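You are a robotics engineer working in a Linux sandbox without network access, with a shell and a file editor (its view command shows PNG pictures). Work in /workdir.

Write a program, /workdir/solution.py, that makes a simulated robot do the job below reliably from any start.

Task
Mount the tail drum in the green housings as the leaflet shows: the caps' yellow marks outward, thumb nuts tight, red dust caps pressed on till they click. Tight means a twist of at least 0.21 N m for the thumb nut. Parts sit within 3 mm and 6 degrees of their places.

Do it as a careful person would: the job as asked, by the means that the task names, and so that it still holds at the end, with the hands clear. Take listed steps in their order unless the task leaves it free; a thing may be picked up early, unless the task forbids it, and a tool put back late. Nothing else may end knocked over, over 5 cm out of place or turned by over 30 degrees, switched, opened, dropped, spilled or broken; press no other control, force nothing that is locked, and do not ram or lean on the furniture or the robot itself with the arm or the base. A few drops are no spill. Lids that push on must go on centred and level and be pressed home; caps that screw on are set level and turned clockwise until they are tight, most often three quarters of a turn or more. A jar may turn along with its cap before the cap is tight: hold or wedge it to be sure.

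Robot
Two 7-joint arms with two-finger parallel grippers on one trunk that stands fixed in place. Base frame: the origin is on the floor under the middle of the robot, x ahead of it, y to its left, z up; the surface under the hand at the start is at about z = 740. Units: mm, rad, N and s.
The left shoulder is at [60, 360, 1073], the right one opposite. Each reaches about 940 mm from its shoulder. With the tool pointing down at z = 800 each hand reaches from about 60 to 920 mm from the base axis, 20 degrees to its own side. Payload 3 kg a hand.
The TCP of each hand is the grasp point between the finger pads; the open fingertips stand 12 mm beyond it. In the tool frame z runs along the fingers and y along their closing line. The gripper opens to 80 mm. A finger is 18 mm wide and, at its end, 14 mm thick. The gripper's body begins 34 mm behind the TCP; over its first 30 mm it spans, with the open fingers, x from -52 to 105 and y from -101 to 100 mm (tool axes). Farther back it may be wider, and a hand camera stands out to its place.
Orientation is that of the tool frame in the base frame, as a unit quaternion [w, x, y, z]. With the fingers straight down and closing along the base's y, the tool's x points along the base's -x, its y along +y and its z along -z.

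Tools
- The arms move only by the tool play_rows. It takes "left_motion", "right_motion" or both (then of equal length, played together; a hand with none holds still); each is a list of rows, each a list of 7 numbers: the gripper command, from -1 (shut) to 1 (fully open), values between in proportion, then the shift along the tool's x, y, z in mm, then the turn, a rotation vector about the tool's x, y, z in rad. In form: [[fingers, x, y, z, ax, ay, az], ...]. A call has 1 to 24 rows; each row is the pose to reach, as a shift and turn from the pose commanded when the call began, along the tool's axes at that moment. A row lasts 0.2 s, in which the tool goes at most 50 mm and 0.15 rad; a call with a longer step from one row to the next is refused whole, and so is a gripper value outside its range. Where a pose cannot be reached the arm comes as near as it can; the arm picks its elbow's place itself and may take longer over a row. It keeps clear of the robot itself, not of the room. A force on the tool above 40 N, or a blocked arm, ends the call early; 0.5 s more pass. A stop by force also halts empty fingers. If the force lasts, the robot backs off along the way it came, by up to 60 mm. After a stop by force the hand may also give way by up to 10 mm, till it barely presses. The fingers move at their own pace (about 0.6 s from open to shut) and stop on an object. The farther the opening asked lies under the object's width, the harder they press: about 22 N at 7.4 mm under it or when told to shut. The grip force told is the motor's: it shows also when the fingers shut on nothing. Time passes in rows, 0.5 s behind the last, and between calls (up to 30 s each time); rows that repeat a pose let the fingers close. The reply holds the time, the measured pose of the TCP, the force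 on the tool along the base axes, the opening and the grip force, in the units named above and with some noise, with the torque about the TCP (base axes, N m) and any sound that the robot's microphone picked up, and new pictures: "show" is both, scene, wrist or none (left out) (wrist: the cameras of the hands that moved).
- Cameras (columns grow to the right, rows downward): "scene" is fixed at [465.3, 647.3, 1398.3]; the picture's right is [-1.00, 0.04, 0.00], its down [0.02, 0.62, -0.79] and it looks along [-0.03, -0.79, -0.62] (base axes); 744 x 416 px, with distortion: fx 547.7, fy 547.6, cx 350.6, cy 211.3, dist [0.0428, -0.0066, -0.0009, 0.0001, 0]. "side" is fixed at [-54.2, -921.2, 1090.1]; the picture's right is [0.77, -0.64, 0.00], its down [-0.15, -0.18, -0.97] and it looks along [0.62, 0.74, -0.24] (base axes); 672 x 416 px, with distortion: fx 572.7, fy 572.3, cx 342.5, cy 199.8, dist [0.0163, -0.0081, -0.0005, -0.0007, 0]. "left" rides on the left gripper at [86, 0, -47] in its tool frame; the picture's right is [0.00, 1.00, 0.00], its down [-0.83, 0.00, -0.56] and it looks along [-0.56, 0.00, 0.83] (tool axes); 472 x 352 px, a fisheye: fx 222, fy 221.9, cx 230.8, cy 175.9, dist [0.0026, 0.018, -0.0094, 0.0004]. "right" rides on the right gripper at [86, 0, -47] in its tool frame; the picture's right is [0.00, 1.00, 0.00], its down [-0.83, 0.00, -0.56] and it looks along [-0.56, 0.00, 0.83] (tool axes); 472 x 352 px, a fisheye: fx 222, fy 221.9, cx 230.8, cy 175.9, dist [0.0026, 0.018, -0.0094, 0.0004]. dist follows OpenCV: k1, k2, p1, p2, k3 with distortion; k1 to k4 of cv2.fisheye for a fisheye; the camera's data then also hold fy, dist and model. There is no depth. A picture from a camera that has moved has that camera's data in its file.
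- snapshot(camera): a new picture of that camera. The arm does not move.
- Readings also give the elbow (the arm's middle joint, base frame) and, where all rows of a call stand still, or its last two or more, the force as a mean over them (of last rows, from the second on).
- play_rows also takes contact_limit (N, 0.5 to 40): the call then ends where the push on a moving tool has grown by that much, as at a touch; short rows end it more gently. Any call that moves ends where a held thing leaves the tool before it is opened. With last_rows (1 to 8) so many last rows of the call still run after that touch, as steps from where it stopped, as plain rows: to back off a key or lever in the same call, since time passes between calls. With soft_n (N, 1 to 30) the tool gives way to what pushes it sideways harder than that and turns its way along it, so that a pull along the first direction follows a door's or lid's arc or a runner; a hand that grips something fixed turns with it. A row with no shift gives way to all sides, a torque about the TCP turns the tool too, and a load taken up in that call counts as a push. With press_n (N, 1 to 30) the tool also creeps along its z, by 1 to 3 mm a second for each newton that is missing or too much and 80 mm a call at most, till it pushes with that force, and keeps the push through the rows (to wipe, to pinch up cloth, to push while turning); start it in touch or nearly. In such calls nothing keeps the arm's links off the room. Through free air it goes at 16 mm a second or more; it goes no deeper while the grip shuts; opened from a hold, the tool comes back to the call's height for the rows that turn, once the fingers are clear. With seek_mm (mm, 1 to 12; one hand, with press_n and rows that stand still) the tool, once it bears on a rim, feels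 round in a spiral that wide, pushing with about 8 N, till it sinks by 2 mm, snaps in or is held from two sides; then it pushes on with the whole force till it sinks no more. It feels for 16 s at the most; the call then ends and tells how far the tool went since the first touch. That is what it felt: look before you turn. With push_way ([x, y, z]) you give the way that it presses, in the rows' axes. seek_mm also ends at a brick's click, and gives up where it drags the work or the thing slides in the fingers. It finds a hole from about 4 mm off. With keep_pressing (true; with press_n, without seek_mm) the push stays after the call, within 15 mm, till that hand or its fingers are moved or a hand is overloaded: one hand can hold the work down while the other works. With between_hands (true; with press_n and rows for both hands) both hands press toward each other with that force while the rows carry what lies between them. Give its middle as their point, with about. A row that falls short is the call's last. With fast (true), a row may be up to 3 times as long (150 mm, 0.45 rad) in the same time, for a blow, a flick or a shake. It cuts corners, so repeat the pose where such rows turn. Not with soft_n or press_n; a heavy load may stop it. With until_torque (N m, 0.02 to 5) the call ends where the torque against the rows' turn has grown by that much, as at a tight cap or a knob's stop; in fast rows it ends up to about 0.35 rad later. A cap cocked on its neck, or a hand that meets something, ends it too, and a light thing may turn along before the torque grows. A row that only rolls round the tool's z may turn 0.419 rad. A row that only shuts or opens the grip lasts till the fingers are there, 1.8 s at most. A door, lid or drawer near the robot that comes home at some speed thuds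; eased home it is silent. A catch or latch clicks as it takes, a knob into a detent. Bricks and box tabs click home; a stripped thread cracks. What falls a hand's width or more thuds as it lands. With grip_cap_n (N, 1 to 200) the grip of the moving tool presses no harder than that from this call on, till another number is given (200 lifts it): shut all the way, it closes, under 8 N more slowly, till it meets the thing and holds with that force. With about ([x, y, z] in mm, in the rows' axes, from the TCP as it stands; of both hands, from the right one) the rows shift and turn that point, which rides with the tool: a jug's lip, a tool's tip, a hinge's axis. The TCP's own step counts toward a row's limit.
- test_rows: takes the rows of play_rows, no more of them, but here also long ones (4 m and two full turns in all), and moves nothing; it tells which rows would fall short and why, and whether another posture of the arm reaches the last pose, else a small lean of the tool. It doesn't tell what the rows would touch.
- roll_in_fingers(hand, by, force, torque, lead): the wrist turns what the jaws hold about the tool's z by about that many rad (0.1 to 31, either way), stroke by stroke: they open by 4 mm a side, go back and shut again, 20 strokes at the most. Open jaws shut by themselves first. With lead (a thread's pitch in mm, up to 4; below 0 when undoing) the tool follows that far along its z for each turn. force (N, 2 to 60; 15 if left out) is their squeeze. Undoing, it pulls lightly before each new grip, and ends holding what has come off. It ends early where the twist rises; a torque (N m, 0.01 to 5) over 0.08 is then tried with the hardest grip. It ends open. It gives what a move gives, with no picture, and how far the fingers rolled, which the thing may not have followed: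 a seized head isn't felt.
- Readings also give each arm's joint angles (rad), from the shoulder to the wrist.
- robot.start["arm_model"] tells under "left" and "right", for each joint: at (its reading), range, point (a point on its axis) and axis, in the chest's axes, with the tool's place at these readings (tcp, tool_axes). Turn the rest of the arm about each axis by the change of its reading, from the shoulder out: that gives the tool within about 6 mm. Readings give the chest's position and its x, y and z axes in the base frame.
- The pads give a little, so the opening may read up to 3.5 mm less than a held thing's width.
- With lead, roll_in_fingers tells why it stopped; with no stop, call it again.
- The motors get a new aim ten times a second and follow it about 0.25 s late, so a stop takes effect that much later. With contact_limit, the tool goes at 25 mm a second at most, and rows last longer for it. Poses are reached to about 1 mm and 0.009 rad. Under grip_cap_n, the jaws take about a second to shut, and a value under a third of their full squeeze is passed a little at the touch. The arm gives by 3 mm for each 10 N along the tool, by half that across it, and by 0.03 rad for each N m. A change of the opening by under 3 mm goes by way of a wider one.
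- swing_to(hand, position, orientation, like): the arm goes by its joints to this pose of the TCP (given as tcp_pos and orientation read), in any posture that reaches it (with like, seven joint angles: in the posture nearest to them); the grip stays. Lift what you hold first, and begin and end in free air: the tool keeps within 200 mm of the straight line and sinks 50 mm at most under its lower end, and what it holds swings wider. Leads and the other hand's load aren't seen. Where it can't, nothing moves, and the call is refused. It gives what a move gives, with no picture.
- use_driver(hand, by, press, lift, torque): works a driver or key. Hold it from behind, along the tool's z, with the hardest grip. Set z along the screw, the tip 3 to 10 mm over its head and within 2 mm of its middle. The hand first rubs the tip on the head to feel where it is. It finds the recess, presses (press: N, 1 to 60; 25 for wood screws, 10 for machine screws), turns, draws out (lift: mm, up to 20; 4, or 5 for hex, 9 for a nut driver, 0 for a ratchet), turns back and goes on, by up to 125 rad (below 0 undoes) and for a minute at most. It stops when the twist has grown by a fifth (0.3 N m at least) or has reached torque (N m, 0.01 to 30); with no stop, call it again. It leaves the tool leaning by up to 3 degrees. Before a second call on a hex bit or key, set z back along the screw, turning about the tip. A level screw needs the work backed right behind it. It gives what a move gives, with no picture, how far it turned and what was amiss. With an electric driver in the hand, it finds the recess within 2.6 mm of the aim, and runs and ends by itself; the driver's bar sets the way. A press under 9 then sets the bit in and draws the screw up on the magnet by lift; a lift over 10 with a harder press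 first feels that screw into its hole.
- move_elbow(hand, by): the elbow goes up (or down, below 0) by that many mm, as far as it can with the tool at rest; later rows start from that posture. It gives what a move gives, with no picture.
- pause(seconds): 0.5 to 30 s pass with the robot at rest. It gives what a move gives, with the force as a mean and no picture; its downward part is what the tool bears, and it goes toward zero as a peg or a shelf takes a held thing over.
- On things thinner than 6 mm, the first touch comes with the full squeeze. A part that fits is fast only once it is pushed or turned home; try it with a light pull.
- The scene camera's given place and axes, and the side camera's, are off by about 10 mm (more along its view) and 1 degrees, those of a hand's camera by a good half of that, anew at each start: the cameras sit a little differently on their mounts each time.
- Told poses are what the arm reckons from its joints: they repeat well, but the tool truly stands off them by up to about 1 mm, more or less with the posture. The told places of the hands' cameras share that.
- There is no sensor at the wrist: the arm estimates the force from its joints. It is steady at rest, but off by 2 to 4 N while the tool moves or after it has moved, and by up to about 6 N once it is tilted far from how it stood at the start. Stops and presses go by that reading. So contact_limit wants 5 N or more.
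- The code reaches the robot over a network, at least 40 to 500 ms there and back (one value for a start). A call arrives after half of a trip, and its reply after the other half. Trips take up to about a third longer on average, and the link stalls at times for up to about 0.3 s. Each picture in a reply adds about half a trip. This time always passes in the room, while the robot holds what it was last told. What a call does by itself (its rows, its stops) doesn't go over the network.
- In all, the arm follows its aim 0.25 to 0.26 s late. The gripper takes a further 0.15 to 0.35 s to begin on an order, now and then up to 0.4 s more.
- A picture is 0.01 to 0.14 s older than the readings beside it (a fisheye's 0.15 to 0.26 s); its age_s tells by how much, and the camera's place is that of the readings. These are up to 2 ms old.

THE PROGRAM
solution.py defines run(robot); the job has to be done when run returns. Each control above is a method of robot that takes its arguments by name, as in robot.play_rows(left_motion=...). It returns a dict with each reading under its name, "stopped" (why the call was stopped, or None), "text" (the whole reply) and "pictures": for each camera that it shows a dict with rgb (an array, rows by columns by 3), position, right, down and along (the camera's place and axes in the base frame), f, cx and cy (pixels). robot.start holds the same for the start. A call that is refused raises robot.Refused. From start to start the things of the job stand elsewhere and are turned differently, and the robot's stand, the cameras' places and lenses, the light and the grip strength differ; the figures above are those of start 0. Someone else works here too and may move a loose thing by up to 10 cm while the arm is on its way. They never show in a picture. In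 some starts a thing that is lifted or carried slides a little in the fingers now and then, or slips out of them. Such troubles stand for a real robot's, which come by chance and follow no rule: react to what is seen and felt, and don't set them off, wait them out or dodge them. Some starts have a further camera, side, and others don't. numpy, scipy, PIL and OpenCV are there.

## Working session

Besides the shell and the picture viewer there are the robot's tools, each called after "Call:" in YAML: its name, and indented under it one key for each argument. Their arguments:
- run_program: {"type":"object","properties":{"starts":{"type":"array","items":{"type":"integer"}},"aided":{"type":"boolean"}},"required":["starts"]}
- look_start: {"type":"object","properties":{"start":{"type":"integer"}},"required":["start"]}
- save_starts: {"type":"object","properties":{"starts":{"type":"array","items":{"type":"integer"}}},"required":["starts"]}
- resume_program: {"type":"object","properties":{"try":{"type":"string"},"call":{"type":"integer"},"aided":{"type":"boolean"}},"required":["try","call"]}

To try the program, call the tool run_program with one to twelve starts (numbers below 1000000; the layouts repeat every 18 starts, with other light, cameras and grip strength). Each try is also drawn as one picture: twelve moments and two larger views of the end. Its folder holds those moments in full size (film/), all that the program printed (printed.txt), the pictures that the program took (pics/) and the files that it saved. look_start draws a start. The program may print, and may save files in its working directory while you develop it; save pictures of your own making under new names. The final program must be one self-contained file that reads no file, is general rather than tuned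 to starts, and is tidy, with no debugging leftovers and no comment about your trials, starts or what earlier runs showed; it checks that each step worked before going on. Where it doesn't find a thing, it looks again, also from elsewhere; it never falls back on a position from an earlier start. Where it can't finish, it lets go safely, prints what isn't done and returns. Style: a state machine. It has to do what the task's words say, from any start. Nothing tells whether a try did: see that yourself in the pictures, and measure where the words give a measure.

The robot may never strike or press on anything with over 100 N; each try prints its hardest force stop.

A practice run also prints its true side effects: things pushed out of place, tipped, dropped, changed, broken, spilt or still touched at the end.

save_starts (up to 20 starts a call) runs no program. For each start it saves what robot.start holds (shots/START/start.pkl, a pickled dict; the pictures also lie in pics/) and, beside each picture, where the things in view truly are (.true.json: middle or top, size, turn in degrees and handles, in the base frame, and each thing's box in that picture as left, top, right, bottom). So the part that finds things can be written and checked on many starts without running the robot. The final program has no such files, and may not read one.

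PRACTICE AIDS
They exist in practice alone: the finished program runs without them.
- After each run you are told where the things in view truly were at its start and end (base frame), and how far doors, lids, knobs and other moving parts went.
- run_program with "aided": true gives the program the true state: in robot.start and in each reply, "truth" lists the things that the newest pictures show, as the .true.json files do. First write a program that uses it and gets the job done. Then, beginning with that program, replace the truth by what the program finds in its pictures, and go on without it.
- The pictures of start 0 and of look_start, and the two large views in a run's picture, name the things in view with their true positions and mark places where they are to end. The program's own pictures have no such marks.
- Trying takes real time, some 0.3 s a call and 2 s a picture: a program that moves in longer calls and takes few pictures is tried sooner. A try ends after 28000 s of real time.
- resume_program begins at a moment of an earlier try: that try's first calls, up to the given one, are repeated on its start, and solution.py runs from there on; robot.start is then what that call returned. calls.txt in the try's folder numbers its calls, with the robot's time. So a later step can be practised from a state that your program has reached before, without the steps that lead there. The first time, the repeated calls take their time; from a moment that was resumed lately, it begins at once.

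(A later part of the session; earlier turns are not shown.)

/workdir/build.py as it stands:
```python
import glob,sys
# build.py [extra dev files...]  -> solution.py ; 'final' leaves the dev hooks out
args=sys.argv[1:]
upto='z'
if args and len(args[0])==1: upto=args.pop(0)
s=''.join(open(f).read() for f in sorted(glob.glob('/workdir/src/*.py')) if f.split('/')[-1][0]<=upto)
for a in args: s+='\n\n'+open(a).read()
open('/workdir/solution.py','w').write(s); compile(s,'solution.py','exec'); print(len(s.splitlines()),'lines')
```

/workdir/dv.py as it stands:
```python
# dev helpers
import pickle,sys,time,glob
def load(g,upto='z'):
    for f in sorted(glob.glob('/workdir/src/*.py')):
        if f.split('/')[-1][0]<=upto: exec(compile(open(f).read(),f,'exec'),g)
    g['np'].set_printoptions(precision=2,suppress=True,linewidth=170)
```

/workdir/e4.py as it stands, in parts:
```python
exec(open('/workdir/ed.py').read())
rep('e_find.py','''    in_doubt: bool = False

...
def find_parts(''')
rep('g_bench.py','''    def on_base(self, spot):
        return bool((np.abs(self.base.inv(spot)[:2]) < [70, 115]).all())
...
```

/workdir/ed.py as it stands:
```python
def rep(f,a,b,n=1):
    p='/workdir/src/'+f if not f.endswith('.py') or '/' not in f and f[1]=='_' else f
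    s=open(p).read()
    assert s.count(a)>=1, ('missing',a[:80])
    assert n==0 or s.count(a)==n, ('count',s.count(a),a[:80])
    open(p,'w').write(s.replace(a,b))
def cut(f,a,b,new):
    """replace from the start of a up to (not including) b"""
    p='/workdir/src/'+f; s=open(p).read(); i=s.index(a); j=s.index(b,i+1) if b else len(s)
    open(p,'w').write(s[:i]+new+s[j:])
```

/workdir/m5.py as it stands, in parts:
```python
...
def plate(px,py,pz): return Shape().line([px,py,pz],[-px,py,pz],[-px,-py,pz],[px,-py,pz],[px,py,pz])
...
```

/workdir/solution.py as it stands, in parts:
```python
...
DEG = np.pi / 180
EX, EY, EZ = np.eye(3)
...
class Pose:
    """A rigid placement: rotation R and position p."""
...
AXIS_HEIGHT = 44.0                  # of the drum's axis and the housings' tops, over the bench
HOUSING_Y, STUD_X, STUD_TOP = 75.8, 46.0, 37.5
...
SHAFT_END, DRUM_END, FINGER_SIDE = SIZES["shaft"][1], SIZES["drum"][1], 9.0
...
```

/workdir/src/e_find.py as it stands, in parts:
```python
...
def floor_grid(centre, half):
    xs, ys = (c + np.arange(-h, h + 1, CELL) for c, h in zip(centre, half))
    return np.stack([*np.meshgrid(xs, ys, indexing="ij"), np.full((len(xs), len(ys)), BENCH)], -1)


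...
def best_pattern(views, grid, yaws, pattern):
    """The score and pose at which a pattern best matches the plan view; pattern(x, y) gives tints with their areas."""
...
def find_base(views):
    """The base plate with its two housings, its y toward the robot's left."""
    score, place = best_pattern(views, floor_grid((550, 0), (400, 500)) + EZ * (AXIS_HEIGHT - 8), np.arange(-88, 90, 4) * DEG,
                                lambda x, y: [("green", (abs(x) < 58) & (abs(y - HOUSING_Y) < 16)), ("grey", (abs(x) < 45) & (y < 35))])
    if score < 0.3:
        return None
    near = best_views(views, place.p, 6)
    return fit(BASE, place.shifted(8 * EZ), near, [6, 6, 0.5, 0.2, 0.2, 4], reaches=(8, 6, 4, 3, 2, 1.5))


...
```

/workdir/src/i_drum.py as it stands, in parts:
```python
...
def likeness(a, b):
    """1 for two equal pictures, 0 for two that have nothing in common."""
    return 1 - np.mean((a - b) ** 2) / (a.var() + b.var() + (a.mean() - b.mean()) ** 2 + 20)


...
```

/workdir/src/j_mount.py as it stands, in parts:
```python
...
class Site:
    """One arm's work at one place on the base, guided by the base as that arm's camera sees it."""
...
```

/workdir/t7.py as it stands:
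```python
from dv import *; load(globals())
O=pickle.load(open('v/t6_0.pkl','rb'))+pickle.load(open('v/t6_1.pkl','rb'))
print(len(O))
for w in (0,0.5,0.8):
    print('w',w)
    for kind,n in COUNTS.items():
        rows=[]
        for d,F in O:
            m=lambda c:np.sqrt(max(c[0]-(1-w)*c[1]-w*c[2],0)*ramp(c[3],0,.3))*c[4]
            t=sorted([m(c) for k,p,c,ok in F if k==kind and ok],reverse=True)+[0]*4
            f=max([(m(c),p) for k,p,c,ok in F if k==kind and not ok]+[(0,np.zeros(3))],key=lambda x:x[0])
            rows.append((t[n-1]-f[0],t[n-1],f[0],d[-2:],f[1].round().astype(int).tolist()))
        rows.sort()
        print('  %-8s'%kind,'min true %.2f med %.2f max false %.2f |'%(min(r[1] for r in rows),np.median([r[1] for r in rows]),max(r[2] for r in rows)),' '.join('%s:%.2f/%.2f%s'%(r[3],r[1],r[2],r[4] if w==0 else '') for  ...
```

```bash
cd /workdir; cat src/i_drum.py
```

```text
# ---------------------------------------------------------------- building the drum in the air

NEAR, FAR = -1, 1           # the ends of the shaft, as seen from the robot
SHAFT_END, DRUM_END, FINGER_SIDE = SIZES["shaft"][1], SIZES["drum"][1], 9.0
RING_ORDER = [(kind, end) for kind in RINGS for end in (NEAR, FAR)]
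STICK_OUT = -8.0            # the shaft's middle while its near tip has to show beyond each ring
FLUSH = 0.8                 # the shaft's middle when its near tip is flush with the bearing
BEARINGS_APART = 146.0      # between their middles, so that they pass the housings' lips
STATION_POSTURE = [-0.2, 0.4, 0.6, 2.2, 1.75, 1.2, -1.05]
CHAMFERS = {"shaft": 2.0, "bearing": 0.8}
AIM_OFFSETS = ((0, 0), (-1.2, 0), (1.2, 0), (0, 1.2), (0, -1.2), (-2.4, 0), (2.4, 0))   # level and upright, try by try


def likeness(a, b):
    """1 for two equal pictures, 0 for two that have nothing in common."""
    return 1 - np.mean((a - b) ** 2) / (a.var() + b.var() + (a.mean() - b.mean()) ** 2 + 20)


class Stack:
    """The drum, held level in one hand, while the other hand feeds parts onto its axis from the opposite side.

    The shaft slides freely in the drum, so a ring that misses it pushes it along without any force being felt.
    The holder's camera therefore watches the near end, and a ring is let go only if that end has stayed.
    """

    def __init__(self, hands):
        self.hands, (self.holder, self.feeder) = hands, hands.arms
        self.shaft = None               # where the shaft's middle is along the axis
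        self.rings = {}                 # the same for each ring, by its kind and end
        self.mismatch = np.zeros(3)     # from where the holder reckons the drum to where the feeder does
        self.end_on, self.misses = False, 0

    def station(self):
        """The holder's pose between the arms; for a ring that is held flat it turns the far end toward the feeder."""
        sign = self.holder.sign
        R = down(-sign * 100 * DEG) if self.end_on else down(0, 0, -sign * np.pi / 2)
        return Pose(self.hands.meeting_point(), R)

    def settle(self):
        """Takes the bare drum to the station in a posture from which the holder can later go on without a swing."""
        place = self.station()
        self.holder.travel(Pose(place.p + 120 * self.holder.sign * EY, DOWN), step=30)
        self.holder.swing(place, STATION_POSTURE)

    def present(self):
        """Brings the drum to the station and gives its pose."""
        holder, place = self.holder, self.station()
        if not holder.pose.near(place, 5, 3):
            holder.travel(place, place.p[2] - 10, look=True, step=30)
        return self.drum_pose(holder.look())

    def drum_pose(self, view):
        """The drum's pose in the holder's view, with its axis toward the far end."""
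        def forward(held):
            return view.tool @ Pose.along(held.p, held.axis * np.sign(-held.axis[0]))
        return forward(self.holder.check_hold(view, self.pieces(forward(self.holder.held.pose), "drum")))

    def pieces(self, drum, but=None):
        """The shapes and poses of the drum and of all that is on it."""
        offsets = [("drum", 0.0), ("shaft", self.shaft)] + [(kind, at) for (kind, _), at in self.rings.items()]
        return [(SHAPES[kind], drum @ Pose(at * EZ)) for kind, at in offsets if at is not None and kind != but]

    def strip(self, radius, places):
        """The holder's picture of a cylinder round the axis, a row for each of these places along it."""
        view = self.holder.look()
        drum = self.drum_pose(view)
        arc = np.array([radius * level(heading(drum.inv(view.pose.p)) + angle) for angle in np.linspace(-55, 55, 25) * DEG])
        return sample(view.opponent, view.project(drum(arc + places[:, None, None] * EZ)))

    def near_end_shift(self):
        """How far the chamfer of the outermost piece at the near end is off its place, or None if it is not seen."""
        kind = "bearing" if ("bearing", NEAR) in self.rings else "shaft"
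        radius, half = SIZES[kind]
        shifts = np.arange(4.5, -5, -0.25)
        strip = self.strip(radius, self.rings.get(("bearing", NEAR), self.shaft) - half + CHAMFERS[kind] + shifts)
        change = np.linalg.norm(np.roll(strip, -1, 0) - np.roll(strip, 1, 0), axis=-1).mean(1) / (strip[..., 0].mean(1) + 40)
        edges = shifts[(change == ndimage.maximum_filter1d(change, 5)) & (change > 0.05) & (np.abs(shifts) < 3.1)]
        return edges[0] if len(edges) else None

    def near_tip(self, margin=0.0):
        """The brightness round the shaft's near tip; beyond a bearing it takes in the room that the tip would enter."""
        beyond = 3.5 if ("bearing", NEAR) in self.rings else -0.5
        places = self.shaft - SHAFT_END + np.arange(3.5 + margin, -beyond - margin - 0.1, -0.25)
        return self.strip(SIZES["shaft"][0], places)[..., 0]

    def tip_stayed(self, earlier):
        now = self.near_tip(1.5)
        return max(likeness(before, now[k:k + len(before)]) for before in earlier for k in range(len(now) - len(before) + 1)) > 0.7

    def feeding_pose(self, held, drum, at):
        """The feeder's pose that has the held part on the axis, this far from the drum's middle."""
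        entry = -np.sign(at) * drum.axis
        R = down(heading(drum.axis), 0, self.holder.sign * np.pi / 2)
        lead = R @ held.axis
        lead *= np.sign(held.axis[2] if abs(held.axis[2]) > 0.7 else lead @ entry)
        R = turn_between(lead, entry) @ R
        return Pose(drum(at * EZ) - R @ held.p, R)

    def meet(self, held, end):
        """Brings first the feeder and then the drum to the station; gives the drum's pose for the feeder."""
        self.end_on = abs(held.axis[2]) > 0.7
        place = self.station()
        gate = self.feeding_pose(held, Pose.along(place.p, -place.R[:, 0]), 60 * end) @ Pose(-170 * EZ)
        if not self.feeder.pose.near(gate, 220, 20):
            self.feeder.travel(gate, gate.p[2] - 10)
        return self.present().shifted(self.mismatch)

    def come_in(self, ready, drum, end):
        """Takes the feeder from beside the drum to a pose just beyond an end, the last of the way along the axis."""
        outside = ready.shifted(8 * end * drum.axis)
        corner = outside @ Pose(-55 * EZ)
        self.feeder.play(between(self.feeder.pose, corner, 30) + between(corner, outside, 15) + [outside] * 2)
        self.feeder.move(ready, step=4, look=True)

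    def withdraw(self, drum, end, length=10):
        """Takes the feeder off along the axis and then back."""
        clear = self.feeder.pose.shifted(end * length * drum.axis)
        self.feeder.play(between(self.feeder.pose, clear, 8) + between(clear, clear @ Pose(-80 * EZ), 30))

    def aim(self, drum, end, mouth):
        """Lines the held part up with the axis as the feeder's own camera sees it; gives the axis and the hold."""
        feeder, half = self.feeder, SIZES[self.feeder.held.kind][1]
        R = self.feeding_pose(feeder.held.pose, drum, end).R
        beside = drum(mouth * EZ) - 55 * R[:, 2]
        views = [feeder.move(Pose(beside + rise * EZ, R), step=30, look=True) for rise in (38, -38)]
        holds = [feeder.check_hold(view) for view in views]
        held = Pose((holds[0].p + holds[1].p) / 2 if norm(holds[0].p - holds[1].p) < 1 else holds[1].p, holds[1].R)
        holder = [(hand_shape(self.holder.width), self.holder.pose)]
        seen = Fit(drum, 0.0, 0)
        for _ in range(2):
            seen = fit(SHAPES["drum"], seen.pose, views, [2.5, 2.5, 2.5, 0.2, 0.2, 0.01], drum.R,
                       self.pieces(seen.pose, "drum") + holder)
        if seen.support < 0.3:
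            raise Trouble("the drum is not seen in the other hand")
        self.mismatch, axis = self.mismatch + seen.pose.p - drum.p, seen.pose
        if self.shaft is not None:
            along = Pose(self.shaft * EZ)
            axis = fit(SHAPES["shaft"], axis @ along, views, [0.7, 0.7, 0.7, 0.1, 0.1, 0.01], axis.R,
                       self.pieces(axis, "shaft") + holder, reaches=(3, 2, 1.5, 1.5)).pose @ along.inv
        axis = axis @ Pose([*AIM_OFFSETS[self.misses % len(AIM_OFFSETS)], 0])
        self.come_in(self.feeding_pose(held, axis, mouth + end * (half + 4)), axis, end)
        return axis, held

    def feed(self, held, axis, at, force=10.0):
        """Moves the held part along the axis to this place, or until it bears; gives where it got to."""
        self.feeder.feel(self.feeding_pose(held, axis, at), force, slack=4)
        return axis.inv((self.feeder.pose @ held).p)[2]

    def note_miss(self):
        self.misses += 1
        if self.misses % len(AIM_OFFSETS) == 0:
            raise Trouble(f"the {self.feeder.held.kind} does not find its way in")

    def insert_shaft(self):
        """Tries to feed the shaft into the drum as far as the fingers allow, and lets it go there."""
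        axis, held = self.aim(self.meet(self.feeder.held.pose, NEAR), NEAR, -DRUM_END)
        reached = self.feed(held, axis, -(DRUM_END + FINGER_SIDE + 5))
        if reached < -SHAFT_END:
            self.withdraw(axis, NEAR, max(reached + DRUM_END + SHAFT_END, 0) + 8)
            self.note_miss()
            return
        self.shaft, self.misses = reached, 0
        self.feeder.let_go()
        self.withdraw(axis, NEAR)

    def set_shaft(self):
        """Pushes the shaft to its place for the next ring, and looks that it is there."""
        flush = ("bearing", NEAR) in self.rings
        wanted = FLUSH if flush else STICK_OUT
        for doubt in (-20, 20, -20, 20, 0):
            if abs(self.shaft - wanted) > 2:
                self.push_shaft(wanted)
            shift = self.near_end_shift()
            if shift is None:
                self.shaft += doubt
            elif flush:
                self.rings["bearing", NEAR] += shift
                return
            else:
                self.shaft += shift
                if abs(self.shaft - wanted) <= 2:
                    return
        raise Trouble("the shaft's end is not seen where it should be")

    def push_shaft(self, wanted):
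        """Pushes the shaft along with the edge of a fingertip; a bearing at its near end comes to lie flush."""
        if self.feeder.held and self.feeder.held.upright:
            self.hands.put_down(self.feeder, self.feeder)
        end = np.sign(self.shaft - wanted)
        edge = Pose.along([end * FINGER_SIDE, self.feeder.width / 2 + 9, 11], end * EX + 0.14 * EZ)
        drum = self.meet(edge, end)
        self.come_in(self.feeding_pose(edge, drum, self.shaft + end * (SHAFT_END + 6)), drum, end)
        self.feed(edge, drum, wanted + end * (SHAFT_END - 1.5 * (wanted == FLUSH)), 10)
        self.withdraw(drum, end)
        self.shaft = wanted
        if ("bearing", NEAR) in self.rings:
            self.rings["bearing", NEAR] = wanted - SHAFT_END + SIZES["bearing"][1]

    def thread(self, end):
        """Tries to thread the ring that the feeder holds onto this end, and lets it go if it has passed."""
        kind, tip = self.feeder.held.kind, self.shaft + end * SHAFT_END
        half = SIZES[kind][1]
        if kind == "spacer":
            at = end * (DRUM_END + half + 0.5)
        else:
            at = tip + half + 5 if end == NEAR else self.rings["bearing", NEAR] + BEARINGS_APART
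        drum = self.meet(self.feeder.held.pose, end)
        earlier = [self.near_tip()]
        axis, held = self.aim(drum, end, tip)
        earlier.append(self.near_tip())
        reached = self.feed(held, axis, at)
        depth = end * (tip - reached) + half
        if depth < half + 1 or not self.tip_stayed(earlier):
            self.withdraw(axis, end, depth + 6)
            self.shaft -= end * max(depth, 3)
            self.note_miss()
            return
        self.misses = 0
        self.feeder.let_go()
        self.withdraw(axis, end)
        self.rings[kind, end] = reached
```

```bash
cd /workdir; cat src/j_mount.py
```

```text
# ---------------------------------------------------------------- work on the base

ALONG_AXIS = Pose.along((0, 0, 0), EY).R
SEAT_Y = {"drum": 0.0, "shaft": 0.0, "spacer": 51.0, "bearing": 71.0, "disc": GROOVE_Y}
QUARTERS = np.arange(4) * np.pi / 2
NUT_PITCH, NUT_OPENING = 1.25, 2 * (SIZES["nut"][0] + PLAY)
STROKE = [0.38, 0.72, *np.linspace(0.8, 0.9, 10)]   # it runs out gently, since a swing back would undo the nut
SPINNING_GRIP, DEEP_GRIP = 13.0, 7.5    # the TCP's heights over a nut that is being turned
THREAD_START = 7.7                      # a nut's height over its seat when it first meets the thread
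TIGHT = 0.21                            # N m
# The look at a part that has been let go: the tool's yaws and height, the part's play along and about the base's axes.
CHECKS = {
    "drum": (QUARTERS[1::2], 70, [0.5, 3, 2, 1, 0.01, 1]),
    "disc": (QUARTERS[::2], 70, [1, 1, 3, 2, 0.01, 2]),
    "cap": (QUARTERS[::2], 90, [1, 1, 2, 2, 2, 2]),
    "dust cap": (QUARTERS, 40, [1, 1, 3, 2, 2, 0.01]),
}


@dataclass(frozen=True)
class Seat:
    """A part's place on the base; side is 1 for the left housing, stud is 1 for the far stud."""
    kind: str
    side: int = 0
    stud: int = 0

    def __str__(self):
        return " ".join(filter(None, [("", "left", "right")[self.side], ("", "far", "near")[self.stud], self.kind]))

    @property
    def pose(self):
        """In the base's axes."""
        if self.kind == "cap":
            return Pose([0, self.side * HOUSING_Y, 0], turn((self.side < 0) * np.pi * EZ))
        if self.kind == "nut":
            return Pose([self.stud * STUD_X, self.side * HOUSING_Y, FLANGE + SIZES["nut"][1]])
        if self.kind == "dust cap":
            return Pose([0, self.side * HOUSING_Y, NIPPLE_TOP - 2.3])
        return Pose([0, self.side * SEAT_Y[self.kind], 0], ALONG_AXIS)


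ON_DRUM = {Seat("shaft")} | {Seat(kind, side) for kind in RINGS for side in (-1, 1)}


class Site:
    """One arm's work at one place on the base, guided by the base as that arm's camera sees it."""

    def __init__(self, hands, arm, place, yaws):
        self.bench, self.arm, self.place = hands.bench, arm, place
        self.views, self.held = [], arm.held and arm.held.pose
        self.bench.level_base()
        tools = [Pose(self.target.p + 30 * EZ, self.bench.base.R @ down(yaw)) for yaw in yaws]
        self.R = min(tools, key=arm.strain).R
        hands.make_way(arm, self.target.p)

    @property
    def target(self):
        return self.bench.base @ self.place

    def tool(self, height):
        """The tool's pose that has the held part, or else the TCP, this far over the place."""
        target = self.target.shifted(height * EZ)
        if not self.arm.held:
            return Pose(target.p, self.R)
        if self.arm.held.kind == "cap":
            return target @ self.held.inv
        axis = self.R @ self.held.axis
        R = turn_between(axis * np.sign(axis @ target.axis), target.axis) @ self.R
        return Pose(target.p - R @ self.held.p, R)

    def look_at(self, height, carried=lambda view: []):
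        """Goes to this height over the place, and renews the base's pose and the held part's."""
        arm, bench, goal = self.arm, self.bench, self.tool(height)
        near = arm.pose.near(goal.shifted((arm.pose.p - goal.p)[2] * EZ), 20, 12)
        view = arm.move(goal, step=20, look=True) if near else arm.travel(goal, look=True, step=35)
        if arm.held:
            self.held = arm.check_hold(view, carried(view))
        view.screens += carried(view)
        self.views = self.views[-1:] + [view]
        for views, reaches in ((self.views, (5, 4, 3, 2, 1.5, 1.5)), ([view], (14, 11, 8, 6, 4, 3, 2, 1.5))):
            seen = fit(BASE, bench.base, views, [reaches[0] / 2] * 2 + [1.5, 0.3, 0.3, reaches[0] / 8],
                       screens=bench.on_seats(), reaches=reaches)
            if seen.support > 0.38:
                bench.base, self.views = seen.pose, views
                return
        raise Trouble("the base is not seen where it was")

    def line_up(self, height):
        """Settles exactly over the place at this height."""
        for _ in range(3):
            goal = self.tool(height)
            if norm((self.arm.pose.p - goal.p)[:2]) < 0.3:
                break
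            self.arm.move(goal, step=10)

    def height(self):
        """How far the held part is over its place."""
        return ((self.arm.pose @ self.held).p - self.target.p)[2]

    def lower(self, enough, force=10.0, deepest=-3.0):
        """Lowers the held part until it bears, and feels round for the way in if that is too high."""
        arm = self.arm
        arm.feel(self.tool(deepest), force, slack=enough - deepest)
        if self.height() > enough:
            arm.play([arm.pose] * 2, press_n=force, seek_mm=3)
        if self.height() > enough:
            stuck = self.height()
            self.leave()
            raise Trouble(f"the {arm.held.kind} stopped {stuck:.0f} mm over its seat")

    def leave(self):
        self.arm.move(self.arm.pose.shifted(60 * EZ), step=15)

    def release(self, play=PLAY):
        self.arm.let_go(play)
        self.leave()

    def find(self, seat, spread, shift=(0, 0, 0), support=0.4):
        """How far a part is off its seat in the latest view, along the base's axes; None if it is not there."""
        base = self.bench.base
        seen = fit(SHAPES[seat.kind], base @ seat.pose.shifted(shift), self.views[-1:], spread, base.R,
                   self.bench.on_seats(but=seat) + [(BASE, base)])
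        return base.inv(seen.pose.p) - seat.pose.p if seen.support > support else None

    def shows_seated(self, seat, height, spread):
        """Looks, from up to three heights, whether a part sits on its seat."""
        support, within = (0.28, 6) if seat.kind == "drum" else (0.48, 3)
        for extra in (0, 25, -12):
            self.look_at(height + extra)
            off = self.find(seat, spread, support=support)
            if off is not None and norm(off) < within:
                return True
        return False


def is_seated(hands, arm, seat):
    """Whether a part is seen on its seat, a cap with its yellow marks outward."""
    yaws, height, spread = CHECKS[seat.kind]
    site = Site(hands, arm, seat.pose, yaws)
    if not site.shows_seated(seat, height, spread):
        return False
    return seat.kind != "cap" or marks_outward(site.target, site.views[-1:]).R[:, 1] @ site.target.R[:, 1] > 0


def seat_drum(hands, stack):
    """Lowers the drum with its bearings into the housings."""
    arm = stack.holder
    stack.feeder.travel(stack.feeder.home, arm.pose.p[2] - 10)
    between_lips = (stack.rings["bearing", NEAR] + stack.rings["bearing", FAR]) / 2
    site = Site(hands, arm, Seat("drum").pose.shifted(arm.sign * between_lips * EY), [-arm.sign * np.pi / 2])
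    arm.travel(site.tool(150), arm.pose.p[2], step=30)
    for height in (80, 28):
        site.look_at(height, lambda view: stack.pieces(stack.drum_pose(view), "drum"))
    site.line_up(25)
    site.lower(2.5)
    hands.bench.mounted |= ON_DRUM
    site.release()


def push_bearing(hands, arm, side):
    """Pushes a bearing, and the shaft's end with it, in against the housing's lip to clear the groove."""
    seat = Seat("bearing", side)
    site = Site(hands, arm, Pose([0, side * (SHAFT_END + FINGER_SIDE), 7.5]), [-side * np.pi / 2, side * np.pi / 2][:1 + (arm.sign != side)])
    arm.set_opening(0)
    site.look_at(55)
    for force, within in ((12, 1.0), (14, 1.8), (18, 2.5)):
        outward = side * hands.bench.base.R[:, 1]
        beside = 14 * outward
        arm.move(site.tool(30).shifted(beside), step=15)
        arm.feel(site.tool(0).shifted(beside))
        arm.feel(site.tool(0).shifted(-2 * outward), force, slack=5)
        arm.move(arm.pose.shifted(5 * outward))
        site.look_at(55)
        off = site.find(seat, [0.3, 3, 0.3, 0.3, 0.3, 0.3], shift=side * EY)
        if off is not None and side * off[1] < within:
            return
    raise Trouble(f"the {seat} does not go in against its lip")


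def mount_disc(hands, arm, seat):
    """Sets the disc into its groove until the fingers meet the bearing, and lets it settle."""
    site = Site(hands, arm, seat.pose, [0, np.pi])
    for height in (85, 48):
        site.look_at(height)
    site.line_up(46)
    site.lower(10, TOUCH, deepest=2)
    site.release(2.5)


def mount_cap(hands, arm, seat):
    """Lowers the cap over both studs, its yellow marks outward."""
    site = Site(hands, arm, seat.pose, [0, np.pi])
    for height in (85, STUD_TOP + 7):
        site.look_at(height)
    site.line_up(STUD_TOP + 4)
    site.lower(2.5)
    site.release(3)


def start_nut(hands, arm, seat):
    """Sets the nut on its stud, down to where the thread begins."""
    site = Site(hands, arm, seat.pose, QUARTERS)
    for height in (65, 23):
        site.look_at(height)
    site.line_up(19)
    site.lower(THREAD_START + 3, 8)
    hands.bench.mounted.add(seat)
    arm.let_go()


def tighten_nut(hands, arm, seat):
    """Spins a nut down its stud until it is seen on its seat and the wrist feels the twist; gives that twist.

    The fingers begin across their former grip, which squares a nut that has tipped between them.
    """
    bench = hands.bench
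    across = heading(bench.base.R.T @ arm.pose.R[:, 1])
    site = Site(hands, arm, seat.pose, [across, across + np.pi])
    arm.set_opening(42)
    site.look_at(THREAD_START + SPINNING_GRIP + 12)

    def nut_offset(expected):
        site.views = [arm.look()]
        found = [site.find(seat, [1, 1, 2.5, 2, 2, 0.01], shift=height * EZ) for height in (THREAD_START, 3.5, 0)]
        return np.median([off for off in found if off is not None] or [expected * EZ], 0)

    def reach_round(off):
        centre = bench.base(seat.pose.p + off * [1, 1, 0]) + (SPINNING_GRIP + np.clip(off[2], 0, 4)) * EZ
        arm.feel(Pose(centre, down(heading(-arm.pose.R[:, 0]))))

    off = nut_offset(THREAD_START)
    reach_round(off)
    arm.fingers(0)
    if arm.width < SIZES["nut"][0] + 6:
        bench.mounted.remove(seat)
        arm.fingers(42)
        raise Trouble(f"the {seat} is not on its stud")
    for twist in [TIGHT + 0.01] * 5 + [TIGHT] * 2 + [0.85 * TIGHT, 0.7 * TIGHT]:
        by = min(31, 2 * np.pi * max(off[2], 0) / NUT_PITCH + 4)
        reply = hands.link.call("roll_in_fingers", hand=arm.side, by=float(by), force=60, torque=twist, lead=NUT_PITCH)
        arm.set_opening(NUT_OPENING)
        off = nut_offset(max(off[2] - 3.3, 0))
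        if "torque asked" in (reply["stopped"] or "") and off[2] < 2:
            site.leave()
            return twist
        reach_round(off)
    site.leave()
    raise Trouble(f"the {seat} does not come tight")


def cinch_nut(hands, arm, seat):
    """Turns a tight nut on as far as the pads can, for a margin.

    They bear the most in a quick turn with the nut deep between them, where the cap leaves room only for short strokes.
    A stroke that is stopped by force merely ends early.
    """
    site = Site(hands, arm, seat.pose, [0, np.pi])
    arm.set_opening(NUT_OPENING)
    site.look_at(35)
    start = site.tool(DEEP_GRIP) @ Pose(R=turn(-STROKE[-1] / 2 * EZ))
    for _ in range(8):
        arm.move(Pose(arm.pose.p, start.R))
        arm.feel(start)
        arm.fingers(0)
        if abs(arm.width - 2 * SIZES["nut"][0]) > 3:
            arm.fingers(NUT_OPENING)
            raise Trouble(f"the fingers do not close round the {seat}")
        with suppress(Trouble):
            arm.play([arm.pose @ Pose(R=turn(angle * EZ)) for angle in STROKE])
        arm.fingers(NUT_OPENING)
    site.leave()


def mount_dust_cap(hands, arm, seat):
    """Presses the dust cap onto the nipple until it snaps."""
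    site = Site(hands, arm, seat.pose, QUARTERS)
    for height in (60, 20):
        site.look_at(height)
    site.line_up(15)
    hands.link.sounds = ""
    site.lower(4, 12)
    if not hands.link.snapped:
        arm.feel(site.tool(-8), 20, slack=10)
    if not hands.link.snapped and site.height() > 1:
        site.leave()
        raise Trouble(f"the {seat} did not click")
    site.release()
```

```bash
cd /workdir; while pgrep -f t6.py >/dev/null; do sleep 5; done; tail -n 3 v/t6_0.txt v/t6_1.txt; python t7.py
```

```text
Still running in the background as job /tmp/bash_jobs.1000/5ed847b6534c (pid 13941).
```

```bash
cd /workdir; ps aux | grep -c "[t]6.py"; ps aux | grep "[t]6.py" | cut -c1-150; wc -l v/t6_0.txt v/t6_1.txt; cat /tmp/bash_jobs.1000/5ed847b6534c/stdout; ls /tmp/bash_jobs.1000/5ed847b6534c
```

```text
0
 27 v/t6_0.txt
 27 v/t6_1.txt
 54 total
==> v/t6_0.txt <==
start82 24s
start84 24s
start86 22s

==> v/t6_1.txt <==
start83 23s
start85 24s
start87 26s
54
w 0
  drum     min true 0.52 med 0.68 max false 0.21 | 67:0.52/0.13[324, 173, 786] 86:0.59/0.19[224, 219, 786] 79:0.58/0.16[275, -245, 786] 29:0.66/0.20[222, 180, 768]
  shaft    min true 0.38 med 0.55 max false 0.44 | 83:0.44/0.38[343, -163, 748] 79:0.39/0.32[359, -148, 748] 52:0.52/0.44[378, -32, 748] 75:0.52/0.38[320, 6, 748]
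  spacer   min true 0.40 med 0.53 max false 0.00 | 45:0.40/0.00[0, 0, 0] 84:0.41/0.00[0, 0, 0] 86:0.42/0.00[0, 0, 0] 67:0.44/0.00[0, 0, 0]
  bearing  min true 0.30 med 0.43 max false 0.23 | 57:0.31/0.22[582, -412, 760] 75:0.32/0.16[345, -415, 760] 21:0.30/0.14[357, -415, 747] 33:0.36/0.15[578, -418, 747]
  disc     min true 0.50 med 0.61 max false 0.20 | 64:0.53/0.15[353, -320, 744] 36:0.55/0.14[400, 129, 744] 82:0.55/0.15[350, -320, 744] 45:0.61/0.20[357, -399, 744]
  cap      min true 0.47 med 0.56 max false 0.00 | 36:0.47/0.00[0, 0, 0] 35:0.48/0.00[0, 0, 0] 68:0.49/0.00[0, 0, 0] 81:0.50/0.00[0, 0, 0]
  nut      min true 0.41 med 0.56 max false 0.00 | 40:0.41/0.00[0, 0, 0] 67:0.42/0.00[0, 0, 0] 47:0.44/0.00[0, 0, 0] 45:0.46/0.00[0, 0, 0]
  dust cap min true 0.21 med 0.60 max false 0.19 | 21:0.21/0.15[422, -408, 747] 57:0.22/0.14[421, -409, 747] 75:0.35/0.17[422, -408, 747] 86:0.44/0.16[419, -557, 747]
w 0.5
  drum     min true 0.50 med 0.68 max false 0.14 | 67:0.50/0.08 86:0.57/0.12 79:0.57/0.08 21:0.60/0.09
  shaft    min true 0.36 med 0.54 max false 0.42 | 52:0.51/0.42 79:0.39/0.30 83:0.44/0.35 75:0.52/0.37
  spacer   min true 0.39 med 0.52 max false 0.00 | 45:0.39/0.00 84:0.41/0.00 86:0.42/0.00 82:0.42/0.00
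  bearing  min true 0.30 med 0.42 max false 0.16 | 57:0.30/0.15 60:0.30/0.05 75:0.32/0.07 21:0.30/0.04
  disc     min true 0.50 med 0.61 max false 0.18 | 64:0.53/0.13 36:0.55/0.14 82:0.55/0.12 45:0.61/0.18
  cap      min true 0.47 med 0.56 max false 0.00 | 36:0.47/0.00 35:0.48/0.00 68:0.49/0.00 81:0.50/0.00
  nut      min true 0.40 med 0.56 max false 0.00 | 40:0.40/0.00 67:0.42/0.00 47:0.43/0.00 45:0.46/0.00
  dust cap min true 0.21 med 0.60 max false 0.12 | 21:0.21/0.09 57:0.22/0.09 75:0.35/0.11 86:0.44/0.11
w 0.8
  drum     min true 0.50 med 0.67 max false 0.08 | 67:0.50/0.02 35:0.52/0.00 86:0.56/0.04 79:0.57/0.04
  shaft    min true 0.35 med 0.54 max false 0.40 | 52:0.50/0.40 79:0.39/0.28 83:0.44/0.33 75:0.52/0.36
  spacer   min true 0.39 med 0.52 max false 0.00 | 45:0.39/0.00 82:0.40/0.00 84:0.41/0.00 86:0.42/0.00
  bearing  min true 0.24 med 0.42 max false 0.08 | 57:0.30/0.08 20:0.24/0.00 56:0.25/0.00 60:0.25/0.00
  disc     min true 0.50 med 0.61 max false 0.17 | 36:0.55/0.14 64:0.53/0.11 45:0.61/0.17 82:0.55/0.10
  cap      min true 0.47 med 0.56 max false 0.00 | 36:0.47/0.00 35:0.48/0.00 68:0.49/0.00 81:0.50/0.00
  nut      min true 0.40 med 0.56 max false 0.00 | 40:0.40/0.00 67:0.42/0.00 47:0.43/0.00 45:0.46/0.00
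  dust cap min true 0.21 med 0.60 max false 0.09 | 57:0.22/0.03 21:0.21/0.00 75:0.35/0.04 86:0.44/0.06
pid
rc
stderr
stdout
waiter
```

```bash
cd /workdir; python build.py; python - <<'E'
import ast,re,collections
s=open('solution.py').read(); t=ast.parse(s)
defs=[]
for n in ast.walk(t):
    if isinstance(n,(ast.FunctionDef,ast.ClassDef)): defs.append(n.name)
    elif isinstance(n,ast.Name) and isinstance(n.ctx,ast.Store): defs.append(n.id)
    elif isinstance(n,ast.Attribute) and isinstance(n.ctx,ast.Store): defs.append(n.attr)
    elif isinstance(n,ast.alias): defs.append(n.asname or n.name)
loads=collections.Counter()
for n in ast.walk(t):
    if isinstance(n,ast.Name) and isinstance(n.ctx,ast.Load): loads[n.id]+=1
    elif isinstance(n,ast.Attribute) and isinstance(n.ctx,ast.Load): loads[n.attr]+=1
print('unused:',sorted({d for d in defs if not loads[d] and not d.startswith('_')}))
for f in ast.walk(t):
    if isinstance(f,ast.FunctionDef):
        used={n.id for n in ast.walk(f) if isinstance(n,ast.Name) and isinstance(n.ctx,ast.Load)}
        st={n.id for n in ast.walk(f) if isinstance(n,ast.Name) and isinstance(n.ctx,ast.Store)}|{a.arg for a in f.args.args}
        u=[x for x in st-used if x not in('_','self')]
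        if u: print(f.name,u)
print('long lines',[(i+1,len(l)) for i,l in enumerate(s.splitlines()) if len(l)>130])
print([l for l in s.splitlines() if re.search(r'open\(|pickle|truth|imwrite|print\(|sleep',l)])
E
```

```text
2377 lines
unused: []
long lines [(775, 136), (1116, 132), (1728, 131), (2026, 141)]
['                print(f"While {state.value}: {trouble}.")', '            print(f"The fingers slip on the {seat} at about {twist:.2f} N m; it is as tight as they can turn it.")', '        print("Not done: " + "; ".join(state.value for state in left) + "." if left else "The tail drum is mounted.")']
```

```bash
cd /workdir; cat > e.py <<'E'
exec(open('/workdir/ed.py').read())
rep('e_find.py','''    score, place = best_pattern(views, floor_grid((550, 0), (400, 500)) + EZ * (AXIS_HEIGHT - 8), np.arange(-88, 90, 4) * DEG,
                                lambda x, y: [("green", (abs(x) < 58) & (abs(y - HOUSING_Y) < 16)), ("grey", (abs(x) < 45) & (y < 35))])
''','''    def plate(x, y):
        return [("green", (abs(x) < 58) & (abs(y - HOUSING_Y) < 16)), ("grey", (abs(x) < 45) & (y < 35))]
    grid = floor_grid((550, 0), (400, 500)) + EZ * (AXIS_HEIGHT - 8)
    score, place = best_pattern(views, grid, np.arange(-88, 90, 4) * DEG, plate)
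''')
rep('j_mount.py','''    site = Site(hands, arm, Pose([0, side * (SHAFT_END + FINGER_SIDE), 7.5]), [-side * np.pi / 2, side * np.pi / 2][:1 + (arm.sign != side)])
''','''    yaws = [-side * np.pi / 2] + [side * np.pi / 2] * (arm.sign != side)
    site = Site(hands, arm, Pose([0, side * (SHAFT_END + FINGER_SIDE), 7.5]), yaws)
''')
E
python e.py; python build.py; awk 'length>130{print FILENAME": "FNR": "$0}' solution.py
```

```text
2380 lines
solution.py: 1118: UPRIGHT = {"drum": (20, 30), "spacer": (10,), "bearing": (0,), "disc": (0,), "cap": (28, 32), "nut": (8.5, 12), "dust cap": (6, 11)}
solution.py: 1730:         return max(likeness(before, now[k:k + len(before)]) for before in earlier for k in range(len(now) - len(before) + 1)) > 0.7
```

```bash
cd /workdir; cat > e.py <<'E'
exec(open('/workdir/ed.py').read())
rep('g_bench.py','''"cap": (28, 32), "nut": (8.5, 12), "dust cap": (6, 11)}''','''"cap": (28, 32), "nut": (8.5, 12),
           "dust cap": (6, 11)}''')
rep('i_drum.py','''        return max(likeness(before, now[k:k + len(before)]) for before in earlier for k in range(len(now) - len(before) + 1)) > 0.7
''','''        return any(likeness(before, now[k:k + len(before)]) > 0.7
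                   for before in earlier for k in range(len(now) - len(before) + 1))
''')
E
python e.py; python build.py; cp solution.py v/final_a.py
```

```text
2382 lines
```

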